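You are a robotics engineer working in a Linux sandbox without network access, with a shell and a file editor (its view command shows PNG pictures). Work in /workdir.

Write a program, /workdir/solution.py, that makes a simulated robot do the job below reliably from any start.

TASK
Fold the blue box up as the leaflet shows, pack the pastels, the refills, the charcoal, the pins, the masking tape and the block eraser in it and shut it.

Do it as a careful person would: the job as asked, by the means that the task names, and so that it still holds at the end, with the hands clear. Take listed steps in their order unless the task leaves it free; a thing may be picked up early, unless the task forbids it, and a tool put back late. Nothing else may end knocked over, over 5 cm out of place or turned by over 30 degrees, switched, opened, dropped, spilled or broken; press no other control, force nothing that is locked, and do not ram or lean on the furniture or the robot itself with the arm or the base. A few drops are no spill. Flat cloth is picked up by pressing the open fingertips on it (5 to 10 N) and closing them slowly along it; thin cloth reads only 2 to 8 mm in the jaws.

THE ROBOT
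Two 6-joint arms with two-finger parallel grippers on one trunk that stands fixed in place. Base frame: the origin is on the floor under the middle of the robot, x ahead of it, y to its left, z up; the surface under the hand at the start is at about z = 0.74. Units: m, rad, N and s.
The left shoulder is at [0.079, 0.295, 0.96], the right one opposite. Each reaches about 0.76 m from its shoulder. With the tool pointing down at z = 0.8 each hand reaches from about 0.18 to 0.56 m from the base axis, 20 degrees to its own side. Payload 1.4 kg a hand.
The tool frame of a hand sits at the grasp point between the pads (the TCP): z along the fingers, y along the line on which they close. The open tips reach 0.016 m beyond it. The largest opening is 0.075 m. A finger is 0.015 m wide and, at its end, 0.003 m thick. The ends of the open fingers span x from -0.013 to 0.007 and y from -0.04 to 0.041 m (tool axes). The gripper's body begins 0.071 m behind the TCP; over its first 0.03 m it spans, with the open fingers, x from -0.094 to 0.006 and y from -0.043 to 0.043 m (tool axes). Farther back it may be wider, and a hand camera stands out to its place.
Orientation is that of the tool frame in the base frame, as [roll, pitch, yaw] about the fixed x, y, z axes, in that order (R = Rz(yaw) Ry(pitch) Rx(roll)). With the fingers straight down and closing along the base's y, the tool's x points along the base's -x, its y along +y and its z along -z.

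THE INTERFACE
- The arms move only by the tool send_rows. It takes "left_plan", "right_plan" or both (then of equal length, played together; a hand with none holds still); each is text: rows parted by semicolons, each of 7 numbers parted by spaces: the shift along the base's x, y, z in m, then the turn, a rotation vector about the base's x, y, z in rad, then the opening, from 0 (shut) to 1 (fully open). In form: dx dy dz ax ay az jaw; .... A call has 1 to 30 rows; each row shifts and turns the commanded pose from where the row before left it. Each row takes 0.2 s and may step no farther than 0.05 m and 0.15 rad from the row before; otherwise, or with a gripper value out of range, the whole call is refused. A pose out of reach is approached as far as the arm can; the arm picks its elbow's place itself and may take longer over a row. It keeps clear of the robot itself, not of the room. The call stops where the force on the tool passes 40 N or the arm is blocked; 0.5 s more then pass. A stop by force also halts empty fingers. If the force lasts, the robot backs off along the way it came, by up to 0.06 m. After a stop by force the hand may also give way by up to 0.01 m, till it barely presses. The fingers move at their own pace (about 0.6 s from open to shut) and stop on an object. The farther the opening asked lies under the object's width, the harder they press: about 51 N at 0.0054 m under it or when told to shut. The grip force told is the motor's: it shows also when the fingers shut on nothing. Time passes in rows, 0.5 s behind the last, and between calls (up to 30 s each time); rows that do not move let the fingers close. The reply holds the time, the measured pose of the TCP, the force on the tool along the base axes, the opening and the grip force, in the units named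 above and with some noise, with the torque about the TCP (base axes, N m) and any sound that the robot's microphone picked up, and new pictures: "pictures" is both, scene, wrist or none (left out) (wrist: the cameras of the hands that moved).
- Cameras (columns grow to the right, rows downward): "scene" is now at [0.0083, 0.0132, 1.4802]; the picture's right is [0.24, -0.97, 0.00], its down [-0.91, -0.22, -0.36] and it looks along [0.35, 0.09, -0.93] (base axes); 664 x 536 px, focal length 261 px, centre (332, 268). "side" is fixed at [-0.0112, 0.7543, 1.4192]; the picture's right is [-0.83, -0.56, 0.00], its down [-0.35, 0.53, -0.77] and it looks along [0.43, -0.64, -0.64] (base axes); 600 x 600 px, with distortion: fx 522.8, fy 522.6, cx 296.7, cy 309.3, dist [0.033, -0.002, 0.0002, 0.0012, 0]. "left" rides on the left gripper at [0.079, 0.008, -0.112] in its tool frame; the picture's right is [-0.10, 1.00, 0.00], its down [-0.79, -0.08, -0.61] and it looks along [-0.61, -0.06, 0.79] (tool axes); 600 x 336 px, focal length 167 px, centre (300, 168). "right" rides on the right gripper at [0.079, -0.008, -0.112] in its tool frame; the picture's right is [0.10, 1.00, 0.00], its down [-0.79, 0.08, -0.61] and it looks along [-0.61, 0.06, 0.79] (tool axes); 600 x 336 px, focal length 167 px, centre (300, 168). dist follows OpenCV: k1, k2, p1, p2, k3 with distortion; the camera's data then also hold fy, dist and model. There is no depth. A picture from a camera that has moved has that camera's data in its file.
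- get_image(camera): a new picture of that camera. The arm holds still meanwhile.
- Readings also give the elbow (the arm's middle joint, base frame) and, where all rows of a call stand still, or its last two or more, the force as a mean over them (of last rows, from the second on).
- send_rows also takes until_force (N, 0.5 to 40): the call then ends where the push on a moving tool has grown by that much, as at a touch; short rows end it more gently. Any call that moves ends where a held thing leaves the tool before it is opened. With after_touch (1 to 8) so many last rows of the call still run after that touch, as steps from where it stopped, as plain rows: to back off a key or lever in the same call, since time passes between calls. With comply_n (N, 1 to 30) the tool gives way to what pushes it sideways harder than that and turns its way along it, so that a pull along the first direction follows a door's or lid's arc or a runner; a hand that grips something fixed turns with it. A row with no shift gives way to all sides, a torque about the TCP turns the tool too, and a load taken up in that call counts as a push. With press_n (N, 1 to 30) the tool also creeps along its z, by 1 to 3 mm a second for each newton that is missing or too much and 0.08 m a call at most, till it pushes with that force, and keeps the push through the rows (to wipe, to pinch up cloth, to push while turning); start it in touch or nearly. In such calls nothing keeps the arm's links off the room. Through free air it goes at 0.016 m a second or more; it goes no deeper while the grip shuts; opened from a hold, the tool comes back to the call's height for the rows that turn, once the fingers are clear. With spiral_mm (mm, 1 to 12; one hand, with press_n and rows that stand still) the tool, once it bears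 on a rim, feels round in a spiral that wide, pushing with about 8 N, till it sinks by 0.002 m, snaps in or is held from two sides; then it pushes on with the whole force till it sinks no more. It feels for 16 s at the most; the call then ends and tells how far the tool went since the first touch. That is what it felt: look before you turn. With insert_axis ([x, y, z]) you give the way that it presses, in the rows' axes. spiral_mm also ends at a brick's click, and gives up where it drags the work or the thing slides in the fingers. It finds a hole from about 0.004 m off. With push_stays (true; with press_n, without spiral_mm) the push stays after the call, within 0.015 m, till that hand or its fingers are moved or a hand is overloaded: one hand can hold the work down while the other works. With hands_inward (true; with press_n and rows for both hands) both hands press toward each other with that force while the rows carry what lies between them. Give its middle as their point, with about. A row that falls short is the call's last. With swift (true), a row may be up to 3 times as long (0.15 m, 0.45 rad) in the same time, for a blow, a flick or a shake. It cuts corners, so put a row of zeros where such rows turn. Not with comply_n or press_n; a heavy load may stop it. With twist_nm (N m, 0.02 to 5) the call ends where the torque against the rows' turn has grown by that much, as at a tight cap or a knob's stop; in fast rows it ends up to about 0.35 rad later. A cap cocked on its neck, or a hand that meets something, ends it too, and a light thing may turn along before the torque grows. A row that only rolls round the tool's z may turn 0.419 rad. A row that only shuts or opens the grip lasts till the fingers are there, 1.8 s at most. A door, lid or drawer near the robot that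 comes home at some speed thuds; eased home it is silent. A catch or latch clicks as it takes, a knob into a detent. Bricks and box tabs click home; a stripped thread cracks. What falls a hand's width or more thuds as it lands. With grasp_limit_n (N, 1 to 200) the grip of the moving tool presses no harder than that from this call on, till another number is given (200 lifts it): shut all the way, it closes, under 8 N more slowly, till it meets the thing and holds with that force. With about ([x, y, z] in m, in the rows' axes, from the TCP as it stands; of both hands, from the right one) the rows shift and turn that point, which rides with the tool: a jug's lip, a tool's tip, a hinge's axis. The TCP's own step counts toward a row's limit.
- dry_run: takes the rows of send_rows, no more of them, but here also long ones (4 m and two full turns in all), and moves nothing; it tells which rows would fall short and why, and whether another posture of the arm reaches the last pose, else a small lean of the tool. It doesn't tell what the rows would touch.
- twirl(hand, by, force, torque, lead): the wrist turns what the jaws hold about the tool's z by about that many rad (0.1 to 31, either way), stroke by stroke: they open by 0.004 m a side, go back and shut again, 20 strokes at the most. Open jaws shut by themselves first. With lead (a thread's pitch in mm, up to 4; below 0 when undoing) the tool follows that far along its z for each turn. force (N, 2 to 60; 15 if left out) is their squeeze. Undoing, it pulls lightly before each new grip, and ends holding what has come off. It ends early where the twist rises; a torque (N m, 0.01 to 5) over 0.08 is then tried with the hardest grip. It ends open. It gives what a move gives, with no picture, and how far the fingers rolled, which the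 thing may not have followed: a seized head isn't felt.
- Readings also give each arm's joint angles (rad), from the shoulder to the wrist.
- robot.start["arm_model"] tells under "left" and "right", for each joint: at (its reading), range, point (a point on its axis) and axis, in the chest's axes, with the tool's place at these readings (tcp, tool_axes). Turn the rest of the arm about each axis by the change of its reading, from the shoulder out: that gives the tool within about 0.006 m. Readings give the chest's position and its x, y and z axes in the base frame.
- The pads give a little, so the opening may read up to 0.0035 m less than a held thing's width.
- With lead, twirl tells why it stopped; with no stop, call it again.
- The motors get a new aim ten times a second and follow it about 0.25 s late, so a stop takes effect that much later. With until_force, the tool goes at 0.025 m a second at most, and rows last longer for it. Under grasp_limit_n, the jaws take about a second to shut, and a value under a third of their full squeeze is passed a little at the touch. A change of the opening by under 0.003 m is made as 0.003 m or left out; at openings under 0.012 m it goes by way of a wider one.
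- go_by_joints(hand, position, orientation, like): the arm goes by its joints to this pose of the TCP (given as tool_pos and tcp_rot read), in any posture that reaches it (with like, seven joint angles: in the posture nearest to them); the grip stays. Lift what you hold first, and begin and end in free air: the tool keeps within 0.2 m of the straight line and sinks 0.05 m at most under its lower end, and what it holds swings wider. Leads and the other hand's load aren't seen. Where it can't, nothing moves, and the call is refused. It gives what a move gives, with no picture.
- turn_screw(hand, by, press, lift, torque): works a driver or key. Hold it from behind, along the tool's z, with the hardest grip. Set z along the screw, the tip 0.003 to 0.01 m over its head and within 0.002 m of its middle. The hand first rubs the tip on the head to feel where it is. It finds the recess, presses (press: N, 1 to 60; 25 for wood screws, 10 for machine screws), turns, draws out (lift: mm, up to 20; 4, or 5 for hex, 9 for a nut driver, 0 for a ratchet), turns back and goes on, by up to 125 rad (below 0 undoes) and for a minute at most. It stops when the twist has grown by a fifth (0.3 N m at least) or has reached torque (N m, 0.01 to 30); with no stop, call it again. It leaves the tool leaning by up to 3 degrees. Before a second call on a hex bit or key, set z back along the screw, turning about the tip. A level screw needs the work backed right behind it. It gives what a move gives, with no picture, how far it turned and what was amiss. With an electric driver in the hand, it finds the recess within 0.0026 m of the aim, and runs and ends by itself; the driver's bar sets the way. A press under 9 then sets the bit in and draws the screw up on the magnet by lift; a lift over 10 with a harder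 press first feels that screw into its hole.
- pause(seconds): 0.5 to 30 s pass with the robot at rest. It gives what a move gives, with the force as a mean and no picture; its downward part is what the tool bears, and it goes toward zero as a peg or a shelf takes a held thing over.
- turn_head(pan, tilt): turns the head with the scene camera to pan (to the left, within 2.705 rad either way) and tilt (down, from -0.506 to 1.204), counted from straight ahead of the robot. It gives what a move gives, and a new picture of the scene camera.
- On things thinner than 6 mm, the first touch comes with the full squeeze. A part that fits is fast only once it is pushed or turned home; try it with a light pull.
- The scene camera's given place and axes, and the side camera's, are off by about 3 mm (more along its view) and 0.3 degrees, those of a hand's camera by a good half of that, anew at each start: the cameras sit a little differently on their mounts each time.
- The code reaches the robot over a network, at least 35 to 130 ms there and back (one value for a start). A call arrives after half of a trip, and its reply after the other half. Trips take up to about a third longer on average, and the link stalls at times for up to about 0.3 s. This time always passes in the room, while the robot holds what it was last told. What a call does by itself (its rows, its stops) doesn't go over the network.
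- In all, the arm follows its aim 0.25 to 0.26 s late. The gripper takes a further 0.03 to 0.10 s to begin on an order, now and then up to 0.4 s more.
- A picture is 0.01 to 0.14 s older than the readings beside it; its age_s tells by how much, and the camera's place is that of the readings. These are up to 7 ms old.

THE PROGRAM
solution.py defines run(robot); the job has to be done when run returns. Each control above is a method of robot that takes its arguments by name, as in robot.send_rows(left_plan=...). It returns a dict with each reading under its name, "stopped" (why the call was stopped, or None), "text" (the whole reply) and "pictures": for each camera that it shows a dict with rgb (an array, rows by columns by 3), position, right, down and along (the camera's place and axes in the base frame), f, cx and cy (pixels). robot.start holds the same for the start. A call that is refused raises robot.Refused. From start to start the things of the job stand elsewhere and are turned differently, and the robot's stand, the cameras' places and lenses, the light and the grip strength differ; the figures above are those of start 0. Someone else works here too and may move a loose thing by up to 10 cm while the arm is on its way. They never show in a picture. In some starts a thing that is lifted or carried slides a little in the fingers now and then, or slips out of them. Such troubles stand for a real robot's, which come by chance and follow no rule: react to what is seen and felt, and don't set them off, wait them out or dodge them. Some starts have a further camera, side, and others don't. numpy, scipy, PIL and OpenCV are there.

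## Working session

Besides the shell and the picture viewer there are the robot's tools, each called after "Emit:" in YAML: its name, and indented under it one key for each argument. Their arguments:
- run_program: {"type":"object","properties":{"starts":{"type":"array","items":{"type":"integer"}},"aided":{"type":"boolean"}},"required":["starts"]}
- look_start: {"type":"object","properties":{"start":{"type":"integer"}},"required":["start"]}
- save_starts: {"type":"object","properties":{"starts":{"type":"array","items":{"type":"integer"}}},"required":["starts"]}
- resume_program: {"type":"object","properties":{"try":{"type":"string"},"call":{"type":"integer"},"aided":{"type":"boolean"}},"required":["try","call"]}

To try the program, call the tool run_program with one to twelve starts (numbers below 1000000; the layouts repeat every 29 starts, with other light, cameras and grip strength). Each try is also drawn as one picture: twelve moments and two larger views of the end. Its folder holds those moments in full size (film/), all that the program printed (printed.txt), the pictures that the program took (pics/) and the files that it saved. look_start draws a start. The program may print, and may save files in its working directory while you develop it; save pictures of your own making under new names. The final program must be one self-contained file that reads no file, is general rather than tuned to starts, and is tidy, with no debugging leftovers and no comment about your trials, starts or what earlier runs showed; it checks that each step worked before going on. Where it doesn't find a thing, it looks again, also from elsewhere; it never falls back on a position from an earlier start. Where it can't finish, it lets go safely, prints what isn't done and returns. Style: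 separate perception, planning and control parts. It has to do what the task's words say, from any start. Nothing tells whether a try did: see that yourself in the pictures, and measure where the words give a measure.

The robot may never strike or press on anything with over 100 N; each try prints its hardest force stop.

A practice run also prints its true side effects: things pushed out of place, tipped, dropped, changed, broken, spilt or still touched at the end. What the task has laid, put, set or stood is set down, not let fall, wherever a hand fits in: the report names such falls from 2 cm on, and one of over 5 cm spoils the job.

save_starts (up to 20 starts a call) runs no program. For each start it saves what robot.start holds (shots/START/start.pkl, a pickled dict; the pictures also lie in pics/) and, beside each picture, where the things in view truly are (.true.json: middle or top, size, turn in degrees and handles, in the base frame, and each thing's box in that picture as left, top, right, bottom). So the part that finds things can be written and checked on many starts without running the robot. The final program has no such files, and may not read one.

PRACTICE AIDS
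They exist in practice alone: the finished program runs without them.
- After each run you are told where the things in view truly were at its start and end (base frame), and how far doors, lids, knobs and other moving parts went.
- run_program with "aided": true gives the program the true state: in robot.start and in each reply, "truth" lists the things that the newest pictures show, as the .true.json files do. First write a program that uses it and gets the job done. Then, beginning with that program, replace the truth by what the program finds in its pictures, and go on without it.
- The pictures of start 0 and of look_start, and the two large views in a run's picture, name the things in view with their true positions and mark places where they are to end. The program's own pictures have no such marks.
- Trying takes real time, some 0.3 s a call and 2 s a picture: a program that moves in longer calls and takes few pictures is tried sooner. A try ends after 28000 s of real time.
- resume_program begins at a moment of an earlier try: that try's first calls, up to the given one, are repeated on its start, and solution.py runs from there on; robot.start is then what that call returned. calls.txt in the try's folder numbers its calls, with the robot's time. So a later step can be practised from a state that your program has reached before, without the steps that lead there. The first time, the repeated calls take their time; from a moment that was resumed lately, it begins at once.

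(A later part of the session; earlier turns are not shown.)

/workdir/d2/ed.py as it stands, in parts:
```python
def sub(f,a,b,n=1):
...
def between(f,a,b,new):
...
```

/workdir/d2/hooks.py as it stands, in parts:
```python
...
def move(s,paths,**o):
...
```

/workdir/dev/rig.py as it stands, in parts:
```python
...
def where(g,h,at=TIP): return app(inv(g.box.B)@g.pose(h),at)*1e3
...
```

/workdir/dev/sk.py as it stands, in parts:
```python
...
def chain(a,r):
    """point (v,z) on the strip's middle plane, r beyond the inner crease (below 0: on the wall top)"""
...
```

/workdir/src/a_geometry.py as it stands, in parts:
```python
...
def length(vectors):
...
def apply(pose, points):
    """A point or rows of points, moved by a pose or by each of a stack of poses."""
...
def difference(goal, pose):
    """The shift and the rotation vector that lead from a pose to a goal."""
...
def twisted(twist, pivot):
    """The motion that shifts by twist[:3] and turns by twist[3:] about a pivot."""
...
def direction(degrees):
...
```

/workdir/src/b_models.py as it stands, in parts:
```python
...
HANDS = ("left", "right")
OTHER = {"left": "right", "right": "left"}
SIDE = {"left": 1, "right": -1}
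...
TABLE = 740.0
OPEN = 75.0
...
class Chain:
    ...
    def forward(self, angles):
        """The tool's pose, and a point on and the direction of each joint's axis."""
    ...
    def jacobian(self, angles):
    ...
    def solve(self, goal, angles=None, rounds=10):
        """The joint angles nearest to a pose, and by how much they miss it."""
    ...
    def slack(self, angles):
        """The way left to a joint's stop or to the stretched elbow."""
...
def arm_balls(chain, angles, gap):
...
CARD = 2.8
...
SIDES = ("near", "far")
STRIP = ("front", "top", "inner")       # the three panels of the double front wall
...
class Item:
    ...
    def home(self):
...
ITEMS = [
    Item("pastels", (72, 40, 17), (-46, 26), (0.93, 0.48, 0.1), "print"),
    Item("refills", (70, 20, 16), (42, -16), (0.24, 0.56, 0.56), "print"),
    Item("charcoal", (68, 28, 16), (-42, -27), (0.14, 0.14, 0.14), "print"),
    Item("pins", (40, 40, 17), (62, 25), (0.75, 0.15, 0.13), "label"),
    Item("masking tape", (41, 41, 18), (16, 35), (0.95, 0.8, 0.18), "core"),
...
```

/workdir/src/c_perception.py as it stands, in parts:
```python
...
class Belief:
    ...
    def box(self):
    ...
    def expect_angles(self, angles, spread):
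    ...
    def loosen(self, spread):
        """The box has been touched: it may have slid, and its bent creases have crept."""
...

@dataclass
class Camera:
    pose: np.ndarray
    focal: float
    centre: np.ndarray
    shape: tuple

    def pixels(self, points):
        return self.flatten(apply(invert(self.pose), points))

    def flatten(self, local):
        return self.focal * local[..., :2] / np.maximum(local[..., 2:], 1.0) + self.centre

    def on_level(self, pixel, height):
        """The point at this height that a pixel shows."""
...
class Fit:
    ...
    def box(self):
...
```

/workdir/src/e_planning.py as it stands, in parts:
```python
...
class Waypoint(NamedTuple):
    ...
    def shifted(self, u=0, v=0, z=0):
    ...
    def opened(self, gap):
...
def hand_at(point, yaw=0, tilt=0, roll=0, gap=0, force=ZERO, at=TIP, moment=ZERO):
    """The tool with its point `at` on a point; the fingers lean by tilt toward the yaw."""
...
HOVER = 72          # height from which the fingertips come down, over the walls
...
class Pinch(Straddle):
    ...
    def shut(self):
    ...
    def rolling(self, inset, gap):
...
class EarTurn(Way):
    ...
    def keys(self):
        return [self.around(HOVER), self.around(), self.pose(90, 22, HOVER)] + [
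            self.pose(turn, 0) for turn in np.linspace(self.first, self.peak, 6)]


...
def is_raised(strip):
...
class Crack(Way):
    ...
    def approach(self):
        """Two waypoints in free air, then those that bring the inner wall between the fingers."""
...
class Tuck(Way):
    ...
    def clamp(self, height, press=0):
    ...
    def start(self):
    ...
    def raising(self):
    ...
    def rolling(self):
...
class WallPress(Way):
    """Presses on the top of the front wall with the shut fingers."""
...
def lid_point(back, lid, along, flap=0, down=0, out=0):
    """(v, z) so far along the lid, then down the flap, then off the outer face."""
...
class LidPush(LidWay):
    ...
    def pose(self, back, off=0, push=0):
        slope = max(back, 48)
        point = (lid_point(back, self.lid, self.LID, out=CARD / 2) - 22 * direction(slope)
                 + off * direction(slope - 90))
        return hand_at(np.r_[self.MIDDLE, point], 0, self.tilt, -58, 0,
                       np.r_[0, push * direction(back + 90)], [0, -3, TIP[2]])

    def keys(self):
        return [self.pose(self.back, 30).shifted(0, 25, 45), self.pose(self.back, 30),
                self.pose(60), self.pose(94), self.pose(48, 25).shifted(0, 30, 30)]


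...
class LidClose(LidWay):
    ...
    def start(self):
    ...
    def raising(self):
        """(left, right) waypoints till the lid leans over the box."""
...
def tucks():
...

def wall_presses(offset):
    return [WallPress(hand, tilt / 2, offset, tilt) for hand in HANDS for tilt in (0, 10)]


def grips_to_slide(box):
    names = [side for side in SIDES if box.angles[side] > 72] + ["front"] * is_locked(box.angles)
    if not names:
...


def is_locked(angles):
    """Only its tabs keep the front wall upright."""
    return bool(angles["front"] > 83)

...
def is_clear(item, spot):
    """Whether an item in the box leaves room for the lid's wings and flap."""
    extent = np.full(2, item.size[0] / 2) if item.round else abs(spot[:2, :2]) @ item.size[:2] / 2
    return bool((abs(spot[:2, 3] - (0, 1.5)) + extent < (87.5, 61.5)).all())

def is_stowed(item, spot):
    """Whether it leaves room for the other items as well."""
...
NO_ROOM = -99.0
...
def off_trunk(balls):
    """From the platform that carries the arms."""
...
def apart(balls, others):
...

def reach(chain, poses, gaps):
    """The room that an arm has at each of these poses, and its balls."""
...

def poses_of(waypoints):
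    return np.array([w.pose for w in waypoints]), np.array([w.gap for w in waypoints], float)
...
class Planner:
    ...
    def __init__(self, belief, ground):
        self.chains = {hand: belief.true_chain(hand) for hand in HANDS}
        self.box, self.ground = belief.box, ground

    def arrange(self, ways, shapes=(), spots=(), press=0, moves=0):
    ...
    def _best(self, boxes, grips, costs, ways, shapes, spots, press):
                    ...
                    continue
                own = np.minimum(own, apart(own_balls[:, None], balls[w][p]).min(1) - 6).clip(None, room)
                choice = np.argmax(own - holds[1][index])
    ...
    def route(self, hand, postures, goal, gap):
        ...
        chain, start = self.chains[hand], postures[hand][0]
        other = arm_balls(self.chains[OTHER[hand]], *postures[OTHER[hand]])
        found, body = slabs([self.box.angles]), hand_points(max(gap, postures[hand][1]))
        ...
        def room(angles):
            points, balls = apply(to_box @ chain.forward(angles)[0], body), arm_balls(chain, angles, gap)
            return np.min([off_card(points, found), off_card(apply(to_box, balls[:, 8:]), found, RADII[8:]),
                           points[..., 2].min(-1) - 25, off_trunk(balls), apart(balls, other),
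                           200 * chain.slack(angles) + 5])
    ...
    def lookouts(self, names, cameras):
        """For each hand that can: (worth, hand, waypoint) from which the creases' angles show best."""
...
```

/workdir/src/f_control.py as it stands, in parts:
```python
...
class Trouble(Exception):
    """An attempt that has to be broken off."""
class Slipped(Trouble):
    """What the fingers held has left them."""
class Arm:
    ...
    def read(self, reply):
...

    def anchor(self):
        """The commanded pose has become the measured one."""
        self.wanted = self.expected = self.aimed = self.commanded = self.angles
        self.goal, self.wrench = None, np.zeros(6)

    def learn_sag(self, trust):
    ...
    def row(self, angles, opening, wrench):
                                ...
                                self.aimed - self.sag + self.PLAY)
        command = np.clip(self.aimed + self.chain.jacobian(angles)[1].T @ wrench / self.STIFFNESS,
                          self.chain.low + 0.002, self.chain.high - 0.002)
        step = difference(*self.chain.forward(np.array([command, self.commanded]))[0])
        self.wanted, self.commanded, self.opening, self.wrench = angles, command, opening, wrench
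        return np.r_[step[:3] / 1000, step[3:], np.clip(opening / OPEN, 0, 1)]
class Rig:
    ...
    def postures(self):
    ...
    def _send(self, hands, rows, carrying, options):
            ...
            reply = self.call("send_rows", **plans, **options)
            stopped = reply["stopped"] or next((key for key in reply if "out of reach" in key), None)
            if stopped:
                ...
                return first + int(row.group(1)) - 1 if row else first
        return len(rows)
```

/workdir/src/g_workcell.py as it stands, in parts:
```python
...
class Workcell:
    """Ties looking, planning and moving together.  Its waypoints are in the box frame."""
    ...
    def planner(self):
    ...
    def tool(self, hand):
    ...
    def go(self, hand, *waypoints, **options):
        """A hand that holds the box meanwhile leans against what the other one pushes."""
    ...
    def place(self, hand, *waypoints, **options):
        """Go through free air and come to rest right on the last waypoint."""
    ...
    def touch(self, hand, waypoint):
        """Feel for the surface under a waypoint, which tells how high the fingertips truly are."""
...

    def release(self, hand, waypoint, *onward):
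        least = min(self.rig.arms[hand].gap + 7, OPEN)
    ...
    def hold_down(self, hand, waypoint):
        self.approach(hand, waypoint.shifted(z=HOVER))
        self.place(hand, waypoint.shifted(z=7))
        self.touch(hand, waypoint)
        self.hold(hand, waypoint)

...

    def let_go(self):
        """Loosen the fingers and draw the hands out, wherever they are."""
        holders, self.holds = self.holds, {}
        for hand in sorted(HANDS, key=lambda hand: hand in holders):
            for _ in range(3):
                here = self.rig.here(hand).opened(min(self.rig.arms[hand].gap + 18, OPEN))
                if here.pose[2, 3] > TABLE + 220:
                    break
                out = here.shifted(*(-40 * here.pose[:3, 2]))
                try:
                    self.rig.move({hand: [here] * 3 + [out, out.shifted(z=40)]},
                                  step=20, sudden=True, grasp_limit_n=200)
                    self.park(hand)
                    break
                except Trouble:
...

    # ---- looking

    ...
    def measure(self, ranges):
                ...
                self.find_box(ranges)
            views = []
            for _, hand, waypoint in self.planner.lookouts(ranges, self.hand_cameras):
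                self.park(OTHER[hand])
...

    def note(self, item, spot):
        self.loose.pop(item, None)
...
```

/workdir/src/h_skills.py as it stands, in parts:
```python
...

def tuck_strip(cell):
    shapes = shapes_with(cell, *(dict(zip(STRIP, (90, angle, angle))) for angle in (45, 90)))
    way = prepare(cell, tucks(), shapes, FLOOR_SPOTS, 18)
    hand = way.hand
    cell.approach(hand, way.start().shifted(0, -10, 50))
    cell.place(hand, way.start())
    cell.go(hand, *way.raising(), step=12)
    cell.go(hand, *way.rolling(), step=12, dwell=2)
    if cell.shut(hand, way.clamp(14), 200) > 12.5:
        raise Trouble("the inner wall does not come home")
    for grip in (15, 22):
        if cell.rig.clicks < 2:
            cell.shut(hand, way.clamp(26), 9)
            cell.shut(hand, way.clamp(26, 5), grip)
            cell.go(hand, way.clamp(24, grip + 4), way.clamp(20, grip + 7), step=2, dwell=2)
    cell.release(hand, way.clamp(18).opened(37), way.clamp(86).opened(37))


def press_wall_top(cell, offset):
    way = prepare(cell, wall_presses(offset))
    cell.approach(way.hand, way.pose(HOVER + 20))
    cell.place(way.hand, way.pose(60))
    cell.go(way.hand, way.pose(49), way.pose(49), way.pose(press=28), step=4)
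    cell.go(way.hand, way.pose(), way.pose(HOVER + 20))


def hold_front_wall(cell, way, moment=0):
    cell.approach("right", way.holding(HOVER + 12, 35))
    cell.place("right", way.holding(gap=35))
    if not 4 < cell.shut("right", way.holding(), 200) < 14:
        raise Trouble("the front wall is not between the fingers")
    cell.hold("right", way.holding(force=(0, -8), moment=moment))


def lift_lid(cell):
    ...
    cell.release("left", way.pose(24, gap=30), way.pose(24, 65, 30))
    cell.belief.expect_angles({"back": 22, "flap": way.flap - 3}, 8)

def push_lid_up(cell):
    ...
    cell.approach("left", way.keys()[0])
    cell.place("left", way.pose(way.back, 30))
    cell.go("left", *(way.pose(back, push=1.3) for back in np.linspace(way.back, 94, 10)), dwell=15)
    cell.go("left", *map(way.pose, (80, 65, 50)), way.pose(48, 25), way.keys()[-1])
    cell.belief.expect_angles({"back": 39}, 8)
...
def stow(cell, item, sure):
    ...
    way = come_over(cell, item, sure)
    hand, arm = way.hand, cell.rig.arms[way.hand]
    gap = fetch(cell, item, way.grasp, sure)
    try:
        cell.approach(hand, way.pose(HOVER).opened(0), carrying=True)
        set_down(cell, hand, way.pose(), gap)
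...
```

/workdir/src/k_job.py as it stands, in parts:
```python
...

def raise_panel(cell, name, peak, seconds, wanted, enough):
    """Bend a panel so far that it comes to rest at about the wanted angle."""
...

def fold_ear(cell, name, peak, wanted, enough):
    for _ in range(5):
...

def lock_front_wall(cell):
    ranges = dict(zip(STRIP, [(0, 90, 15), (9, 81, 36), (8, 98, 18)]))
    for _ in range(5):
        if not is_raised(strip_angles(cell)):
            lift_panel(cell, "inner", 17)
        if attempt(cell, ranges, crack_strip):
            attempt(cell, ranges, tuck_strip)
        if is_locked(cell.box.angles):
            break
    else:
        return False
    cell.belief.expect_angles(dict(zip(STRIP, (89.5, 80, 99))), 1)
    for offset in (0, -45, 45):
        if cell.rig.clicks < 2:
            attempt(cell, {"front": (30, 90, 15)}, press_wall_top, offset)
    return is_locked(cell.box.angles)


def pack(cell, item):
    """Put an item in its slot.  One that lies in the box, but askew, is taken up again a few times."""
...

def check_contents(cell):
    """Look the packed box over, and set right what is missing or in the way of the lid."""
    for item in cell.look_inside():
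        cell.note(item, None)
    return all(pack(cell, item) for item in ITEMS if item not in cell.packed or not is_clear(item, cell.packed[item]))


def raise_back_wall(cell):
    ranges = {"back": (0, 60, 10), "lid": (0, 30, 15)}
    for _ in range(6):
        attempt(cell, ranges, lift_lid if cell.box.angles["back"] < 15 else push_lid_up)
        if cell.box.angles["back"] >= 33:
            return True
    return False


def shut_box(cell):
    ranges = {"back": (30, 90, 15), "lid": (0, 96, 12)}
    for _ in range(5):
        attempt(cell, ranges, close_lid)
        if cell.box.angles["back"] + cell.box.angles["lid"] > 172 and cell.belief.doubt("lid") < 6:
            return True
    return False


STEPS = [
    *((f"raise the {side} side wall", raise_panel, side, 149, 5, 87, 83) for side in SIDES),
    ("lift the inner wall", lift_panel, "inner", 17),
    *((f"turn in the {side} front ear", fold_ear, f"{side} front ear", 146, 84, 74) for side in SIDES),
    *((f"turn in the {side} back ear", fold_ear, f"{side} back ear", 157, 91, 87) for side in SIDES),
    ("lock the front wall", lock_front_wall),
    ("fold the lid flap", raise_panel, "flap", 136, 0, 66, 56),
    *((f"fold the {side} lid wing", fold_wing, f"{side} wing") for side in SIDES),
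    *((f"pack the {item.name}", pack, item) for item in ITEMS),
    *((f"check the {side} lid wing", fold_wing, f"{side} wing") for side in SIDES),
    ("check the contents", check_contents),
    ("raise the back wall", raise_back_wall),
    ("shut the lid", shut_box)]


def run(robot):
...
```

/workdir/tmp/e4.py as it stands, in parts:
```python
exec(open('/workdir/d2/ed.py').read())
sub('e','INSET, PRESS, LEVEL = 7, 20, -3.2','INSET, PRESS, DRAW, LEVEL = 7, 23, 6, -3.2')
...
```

```bash
cd /workdir; cp -r src src_bak_093; cat d2/ed.py; cat > tmp/e1.py <<'E'
exec(open('/workdir/d2/ed.py').read())
# ---- control
sub('f','''    def anchor(self):
        """The commanded pose has become the measured one."""
        self.wanted = self.expected = self.aimed = self.commanded = self.angles
        self.goal, self.wrench = None, np.zeros(6)
''','''    def anchor(self, commanded=None):
        """Go on from where the arm is; a stop has made that its commanded pose."""
        self.wanted = self.expected = self.aimed = self.angles
        self.commanded = self.chain.forward(self.angles)[0] if commanded is None else commanded
        self.goal, self.wrench = None, np.zeros(6)

    def take_back(self, rows, remark):
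        """The call ended in the first of these rows; the remark tells by how much that fell short."""
        short, pose = re.search(r"short by ([\\d.]+) m and ([\\d.]+) rad", remark), self.commanded
        size = length(rows[0][:3]) + 0.2 * length(rows[0][3:6]) + 1e-9
        share = min((float(short[1]) + 0.2 * float(short[2])) / size, 1) if short else 0
        for row in [share * rows[0], *rows[1:]][::-1]:
            pose = twisted(-np.r_[1000 * row[:3], row[3:6]], pose[:3, 3]) @ pose
        self.anchor(pose)
''')
sub('f','''        command = np.clip(self.aimed + self.chain.jacobian(angles)[1].T @ wrench / self.STIFFNESS,
                          self.chain.low + 0.002, self.chain.high - 0.002)
        step = difference(*self.chain.forward(np.array([command, self.commanded]))[0])
''','''        loaded = self.aimed + self.chain.jacobian(angles)[1].T @ wrench / self.STIFFNESS
        command = self.chain.forward(np.clip(loaded, self.chain.low + 0.002, self.chain.high - 0.002))[0]
        step = difference(command, self.commanded)
''')
between('f','''            stopped = reply["stopped"] or''','''        return len(rows)''','''            remarks = {hand: str(reply[key]) for hand in hands for key in reply
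                       if key.startswith(hand + " hand out of reach")}
            reason = reply["stopped"] or "; ".join(remarks.values())
            if not reason:
                continue
            row = re.search(r"row (\\d+)", reason)
            last = min(first + int(row[1]) - 1, len(rows) - 1) if row else first
            for k, hand in enumerate(hands):
                if reply["stopped"]:
                    self.arms[hand].anchor()
                else:
                    self.arms[hand].take_back([row[k] for row in rows[last:]], remarks.get(hand, ""))
            if "left the tool" not in reason:
                raise Trouble(reason)
            if carrying:
                raise Slipped(reason)
            return last
''')
# ---- planning
between('e','def reach(chain, poses, gaps):','def poses_of','')
sub('e','''        self.box, self.ground = belief.box, ground
''','''        self.as_read, self.box, self.ground = belief.chains, belief.box, ground

    def _reach(self, hand, poses, gaps):
        """The room that an arm has at each of these poses, and its balls as the robot's own guard sees them."""
        angles, miss = self.chains[hand].solve(poses)
        balls = arm_balls(self.as_read[hand], angles, gaps)
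        room = np.minimum(150 * self.chains[hand].slack(angles), off_trunk(balls) + 4)
        return np.where(miss < 0.5, room, NO_ROOM), balls
''')
import re
f='/workdir/src/e_planning.py'; s=open(f).read()
s=re.sub(r'(?<![_\w])reach\(self\.chains\[(OTHER\[way\.hand\]|way\.hand|hand)\], ',r'self._reach(\1, ',s)
s=re.sub(r'(?<![_\w])reach\(chain, ','self._reach(hand, ',s)
open(f,'w').write(s)
sub('e','apart(own_balls[:, None], balls[w][p]).min(1) - 6)','apart(own_balls[:, None], balls[w][p]).min(1) - 12)')
sub('e','other = arm_balls(self.chains[OTHER[hand]], *postures[OTHER[hand]])','other = arm_balls(self.as_read[OTHER[hand]], *postures[OTHER[hand]])')
sub('e','''            points, balls = apply(to_box @ chain.forward(angles)[0], body), arm_balls(chain, angles, gap)
''','''            points, balls = apply(to_box @ chain.forward(angles)[0], body), arm_balls(self.as_read[hand], angles, gap)
''')
sub('e','off_trunk(balls), apart(balls, other),','off_trunk(balls), apart(balls, other) - 8,')
sub('e','np.linspace(self.first, self.peak, 6)]','np.linspace(self.first, self.peak, 9)]')
between('e','@dataclass\nclass WallPress','@dataclass\nclass WallGrip','''@dataclass
class Press(Way):
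    """Presses with the shut fingers on the top of the front wall, or on the lid behind it."""
    v: float
    tilt: float

    def pose(self, height=47, press=0):
        return hand_at([0, self.v, height], 0, self.tilt, 0, 0, -press * Z)

    def keys(self):
        return [self.pose(HOVER + 25), self.pose()]


''')
sub('e','''def wall_presses(offset):
    return [WallPress(hand, tilt / 2, offset, tilt) for hand in HANDS for tilt in (0, 10)]''','''def presses(v):
    return [Press(hand, tilt / 2, v, tilt) for hand in HANDS for tilt in (0, 10)]''')
sub('e','''        point = (lid_point(back, self.lid, self.LID, out=CARD / 2) - 22 * direction(slope)
                 + off * direction(slope - 90))
''','''        point = lid_point(back, self.lid, self.LID, out=CARD / 2) - 22 * direction(slope) + (off, 0)
''')
sub('e','''        return [self.pose(self.back, 30).shifted(0, 25, 45), self.pose(self.back, 30),
                self.pose(60), self.pose(94), self.pose(48, 25).shifted(0, 30, 30)]''','''        return [self.pose(self.back, 40).shifted(0, 15, 35), self.pose(self.back, 40),
                self.pose(60), self.pose(94), self.pose(48, 34).shifted(0, 15, 15)]''')
sub('e','< (87.5, 61.5)','< (86.5, 61.5)')
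# ---- workcell
between('g','    def let_go(self):','    # ---- looking','''    def let_go(self):
        """Loosen the fingers and draw the hands out, wherever they are; apart, if they block each other."""
        holders, self.holds = self.holds, {}
        for aside in (0, 20, 35, 50):
            for hand in sorted(HANDS, key=lambda hand: hand in holders):
                here = self.rig.here(hand).opened(min(self.rig.arms[hand].gap + 18, OPEN))
                if here.pose[2, 3] < TABLE + 220:
                    out = here.shifted(*(aside * SIDE[hand] * Y - (40 - aside / 2) * here.pose[:3, 2]))
                    with suppress(Trouble):
                        self.rig.move({hand: [here] * 3 + [out, out.shifted(z=40 + aside / 2)]},
                                      step=20, sudden=True, grasp_limit_n=200)
                        self.park(hand)

''')
sub('g','''    def release(self, hand, waypoint, *onward):''','''    def sink(self, hand, waypoint):
        """Press down toward a waypoint, never aiming far below where the tool has got to."""
        for _ in range(6):
            above = self.tool(hand)[2, 3] - waypoint.pose[2, 3]
            self.go(hand, waypoint._replace(pose=waypoint.shifted(z=max(above - 3, 0)).pose), dwell=1)
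            if above < 3:
                break

    def release(self, hand, waypoint, *onward):''')
sub('g','self.place(hand, waypoint.shifted(z=7))\n        self.touch(hand, waypoint)\n        self.hold','self.place(hand, waypoint.shifted(z=22), waypoint.shifted(z=7), step=25)\n        self.touch(hand, waypoint)\n        self.hold')
between('g','''            views = []
            for _, hand, waypoint in self.planner.lookouts''','    def note(','''            views, support = [], 0
            for _, hand, waypoint in self.planner.lookouts(ranges, self.hand_cameras):
                self.park(OTHER[hand])
                self.travel({hand: waypoint})
                views.append(self.view(hand))
                self.belief.loosen(5)
                fit = self.observe(views, ranges=ranges)
                support = fit.support() * all(self.box.angles[name] < high + 9 for name, (_, high, _) in ranges.items())
                if support > 0.78 and all(fit.support(name) > 0.55 for name in ranges):
                    return
            if support > 0.6:
                return

''')
# ---- skills
between('h','def tuck_strip(cell):','def hold_front_wall','''def tuck_strip(cell):
    shapes = shapes_with(cell, *(dict(zip(STRIP, (90, angle, angle))) for angle in (45, 90)))
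    way = prepare(cell, tucks(), shapes, FLOOR_SPOTS, 18)
    hand = way.hand
    if is_upright(cell.box.angles):
        cell.approach(hand, way.clamp(86).opened(37))
        cell.place(hand, way.clamp(14).opened(37))
    else:
        cell.rig.clicks = 0
        cell.approach(hand, way.start().shifted(0, -10, 50))
        cell.place(hand, way.start())
        cell.go(hand, *way.raising(), step=12)
        cell.go(hand, *way.rolling(), step=12, dwell=2)
    if cell.shut(hand, way.clamp(14), 200) > 12.5:
        raise Trouble("the inner wall does not come home")
    for grip in (13, 17, 10, 15):       # sliding down, the fingers draw the tabs into their slots
        if cell.rig.clicks < 2:
            cell.release(hand, way.clamp(17), way.clamp(27), way.clamp(27))
            cell.shut(hand, way.clamp(27), grip)
            cell.sink(hand, way.clamp(16, 1.4 * grip + 2))
    cell.release(hand, way.clamp(18).opened(37), way.clamp(86).opened(37))


def press_home(cell, v, start, force):
    way = prepare(cell, presses(v))
    cell.approach(way.hand, way.pose(HOVER + 25))
    cell.place(way.hand, way.pose(start))
    cell.sink(way.hand, way.pose(50, 6))
    cell.sink(way.hand, way.pose(press=force))
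    cell.go(way.hand, way.pose(start), way.pose(HOVER + 25), step=20)


''')
sub('h','cell.place("left", way.pose(way.back, 30))','cell.place("left", way.pose(way.back, 40))')
sub('h','way.pose(48, 25), way.keys()[-1]','way.pose(48, 34), way.keys()[-1]')
sub('h','cell.belief.expect_angles({"back": 22, "flap": way.flap - 3}, 8)','cell.belief.expect_angles({"back": 14, "flap": way.flap - 3}, 8)')
sub('h','''    hand, arm = way.hand, cell.rig.arms[way.hand]
    gap = fetch''','''    hand, arm = way.hand, cell.rig.arms[way.hand]
    if item in cell.packed and is_stowed(item, cell.packed[item]):
        return
    gap = fetch''')
sub('e','''def is_locked(angles):
    """Only its tabs keep the front wall upright."""
''','''def is_upright(angles):
    """Left to itself, the front wall stands only with its inner wall down."""
''')
sub('e','["front"] * is_locked(box.angles)','["front"] * is_upright(box.angles)')
# ---- job
between('k','def raise_panel','def fold_ear','''def raise_panel(cell, name, peak, seconds, enough):
    """Bend a panel so far that it springs back no farther than to the angle that is enough."""
    for _ in range(7):
        if cell.box.angles[name] >= enough:
            return True
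        if not lift_panel(cell, name):
            return False
        attempt(cell, {name: (0, 0.62 * peak, 9)}, sweep_over, name, peak, seconds)
        if cell.box.angles[name] > enough - 8:
            peak = min(peak + 5, 166)
    return cell.box.angles[name] >= enough - 6


def check_panel(cell, name, *fold):
    attempt(cell, {name: (50, 100, 10)}, lambda cell: None)
    return raise_panel(cell, name, *fold)


''')
between('k','def lock_front_wall','def pack','''def lock_front_wall(cell):
    """Its two tabs click as they go home."""
    ranges = dict(zip(STRIP, [(0, 90, 15), (9, 99, 30), (8, 98, 18)]))
    for _ in range(6):
        if not is_upright(cell.box.angles):
            if not is_raised(strip_angles(cell)):
                lift_panel(cell, "inner", 17)
            if not attempt(cell, ranges, crack_strip):
                continue
        attempt(cell, ranges, tuck_strip)
        if cell.rig.clicks >= 2 or is_upright(cell.box.angles):
            cell.belief.expect_angles(dict(zip(STRIP, (89.5, 87, 92))), 1)
            attempt(cell, {"front": (30, 90, 15)}, press_home, -69, 60, 24)
            if cell.rig.clicks >= 2 and is_upright(cell.box.angles):
                return True
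    return is_upright(cell.box.angles)


''')
between('k','def check_contents',None,'''def check_contents(cell):
    """Look the packed box over, and set right what is missing or in the way of the lid."""
    for _ in range(3):
        for item in cell.look_inside():
            cell.note(item, None)
        amiss = [item for item in ITEMS if item not in cell.packed or not is_clear(item, cell.packed[item])]
        if not amiss:
            break
        if not all(pack(cell, item) for item in amiss):
            return False
    return True


def raise_back_wall(cell):
    for _ in range(8):
        attempt(cell, {"back": (0, 60, 6)}, lift_lid if cell.box.angles["back"] < 10 else push_lid_up)
        if cell.box.angles["back"] >= 33:
            return True
    return False


def shut_box(cell):
    """The lid stays down only with its flap tucked in."""
    for _ in range(5):
        attempt(cell, {"back": (30, 90, 15), "lid": (0, 96, 12)}, close_lid)
        if cell.box.angles["back"] + cell.box.angles["lid"] > 160:
            cell.belief.expect_angles({"back": 87.5, "lid": 90}, 1)
            attempt(cell, {"lid": (54, 96, 6)}, press_home, -52, 74, 10)
            if cell.box.angles["lid"] > 78:
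                return cell.box.angles["lid"] > 90
    return False


SIDE_FOLD = 154, 5, 81      # degrees to bend, seconds to hold, and degrees to keep
WING_FOLD = 152, 5, 85      # a wing that leans outward would land on the side wall
FLAP_FOLD = 136, 0, 56
STEPS = [
    *((f"raise the {side} side wall", raise_panel, side, *SIDE_FOLD) for side in SIDES),
    *((f"check the {side} side wall", check_panel, side, *SIDE_FOLD) for side in SIDES),
    ("lift the inner wall", lift_panel, "inner", 17),
    *((f"turn in the {side} front ear", fold_ear, f"{side} front ear", 146, 84, 74) for side in SIDES),
    *((f"turn in the {side} back ear", fold_ear, f"{side} back ear", 157, 91, 87) for side in SIDES),
    ("lock the front wall", lock_front_wall),
    ("fold the lid flap", raise_panel, "flap", *FLAP_FOLD),
    *((f"fold the {side} lid wing", raise_panel, f"{side} wing", *WING_FOLD) for side in SIDES),
    *((f"pack the {item.name}", pack, item) for item in ITEMS),
    *((f"check the {side} lid wing", check_panel, f"{side} wing", *WING_FOLD) for side in SIDES),
    ("check the contents", check_contents),
    ("raise the back wall", raise_back_wall),
    ("shut the lid", shut_box)]


def carry_out(cell, step, *arguments):
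    for _ in range(3):
        try:
            return step(cell, *arguments)
        except Trouble:
            cell.let_go()
    return False


def run(robot):
    cell, left = Workcell(robot), list(STEPS)
    try:
        cell.get_ready()
        while left and carry_out(cell, *left[0][1:]):
            del left[0]
        cell.park(*HANDS)
    except (Trouble, Unfinished) as reason:
        print("Stopped:", reason)
        cell.let_go()
    print("Not done: " + "; ".join(step[0] for step in left) if left else "The box is packed and shut.")
''')
E
python3 tmp/e1.py; sed -n 1,40p src/a_geometry.py; sed -n '/^def likeliest_angles/,/^def observe_box/p' src/c_perception.py; grep -n "reach(" src/*.py
```

```text
def sub(f,a,b,n=1):
    p='/workdir/src/'+[x for x in __import__('os').listdir('/workdir/src') if x.startswith(f+'_')][0] if len(f)==1 else f
    s=open(p).read(); assert s.count(a)>=1,('missing',f,a[:60]); assert n!=1 or s.count(a)==1,('many',f,a[:60]); open(p,'w').write(s.replace(a,b))
def between(f,a,b,new):
    p='/workdir/src/'+[x for x in __import__('os').listdir('/workdir/src') if x.startswith(f+'_')][0] if len(f)==1 else f
    s=open(p).read(); i=s.index(a); j=s.index(b,i+1) if b else len(s); open(p,'w').write(s[:i]+new+s[j:])
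"""Fold the blue mailer box, pack six things in it and shut it.

The file has these parts: geometry, models, perception, planning, control, skills, job.
Lengths are in mm, forces in N and angles in degrees; only joint angles and rotation
vectors are in rad.

The box frame lies under the middle of the floor panel: u runs across the blank, away
from the robot, v along it toward the lid, z up.  "Near" and "far" are as the robot sees
them.  The angle of a crease is 0 where the card lies flat.
"""
import itertools
import re
from copy import copy
from dataclasses import dataclass, replace
from functools import partial
from typing import NamedTuple

import cv2
import numpy as np

# ======================================================================================
# Geometry
# ======================================================================================

DEG = np.pi / 180
X, Y, Z = np.eye(3)
ZERO = np.zeros(3)


def length(vectors):
    return np.sqrt(np.einsum("...i,...i", vectors, vectors))


def rotation(vector):
    return cv2.Rodrigues(np.asarray(vector, float))[0]


def rotation_vector(matrix):
    """Of one matrix, or of a stack of them."""
    sine = (matrix[..., [2, 0, 1], [1, 2, 0]] - matrix[..., [1, 2, 0], [2, 0, 1]]) / 2
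def likeliest_angles(views, fit, ranges):
    """Of the creases' angles within these (low, high, step), those that look most like the views."""
    cameras = [view.moved(fit.values[6 * k:6 * k + 6]) for k, view in enumerate(views)]

    def best_of(candidates, sigma):
        seen = [blur(view.blue, sigma) for view in views]

        def mismatch(angles):
            box = fit.box.folded(angles)
            return sum(((blur(render(camera, box, 1)[0], sigma + 0.2) - blue) ** 2 * view.free).sum()
                       for camera, view, blue in zip(cameras, views, seen))

        return min(candidates, key=mismatch)

    grid = itertools.product(*(np.arange(low, high + 1, step) for low, high, step in ranges.values()))
    best = best_of([dict(zip(ranges, angles)) for angles in grid], 1.5 * len(ranges))
    for name, (_, _, step) in ranges.items():
        best = best_of([{**best, name: best[name] + step * k / 3} for k in range(-2, 3)], 1.2)
    return best


def observe_box(belief, views, ranges=None, reaches=(14, 7, 3)):
src/e_planning.py:712:    def _reach(self, hand, poses, gaps):
src/e_planning.py:761:        room, balls = self._reach(way.hand, places[:, None] @ poses, gaps)
src/e_planning.py:764:            other, other_balls = self._reach(OTHER[way.hand], places[:, None] @ others, other_gaps)
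src/e_planning.py:787:        room, balls = self._reach(hand, place @ poses, 15)
src/e_planning.py:791:        above = self._reach(hand, frame(origin=HOVER * Z) @ place @ poses[index], 15)[0]
src/e_planning.py:845:        rooms = self._reach(hand, self.box.pose @ poses, gaps)[0].reshape(-1, 2).min(1)
src/e_planning.py:882:            usable = ((self._reach(hand, poses, OPEN)[0] > 10)
src/e_planning.py:900:            usable = ((self._reach(hand, poses, OPEN)[0] > 12)
```

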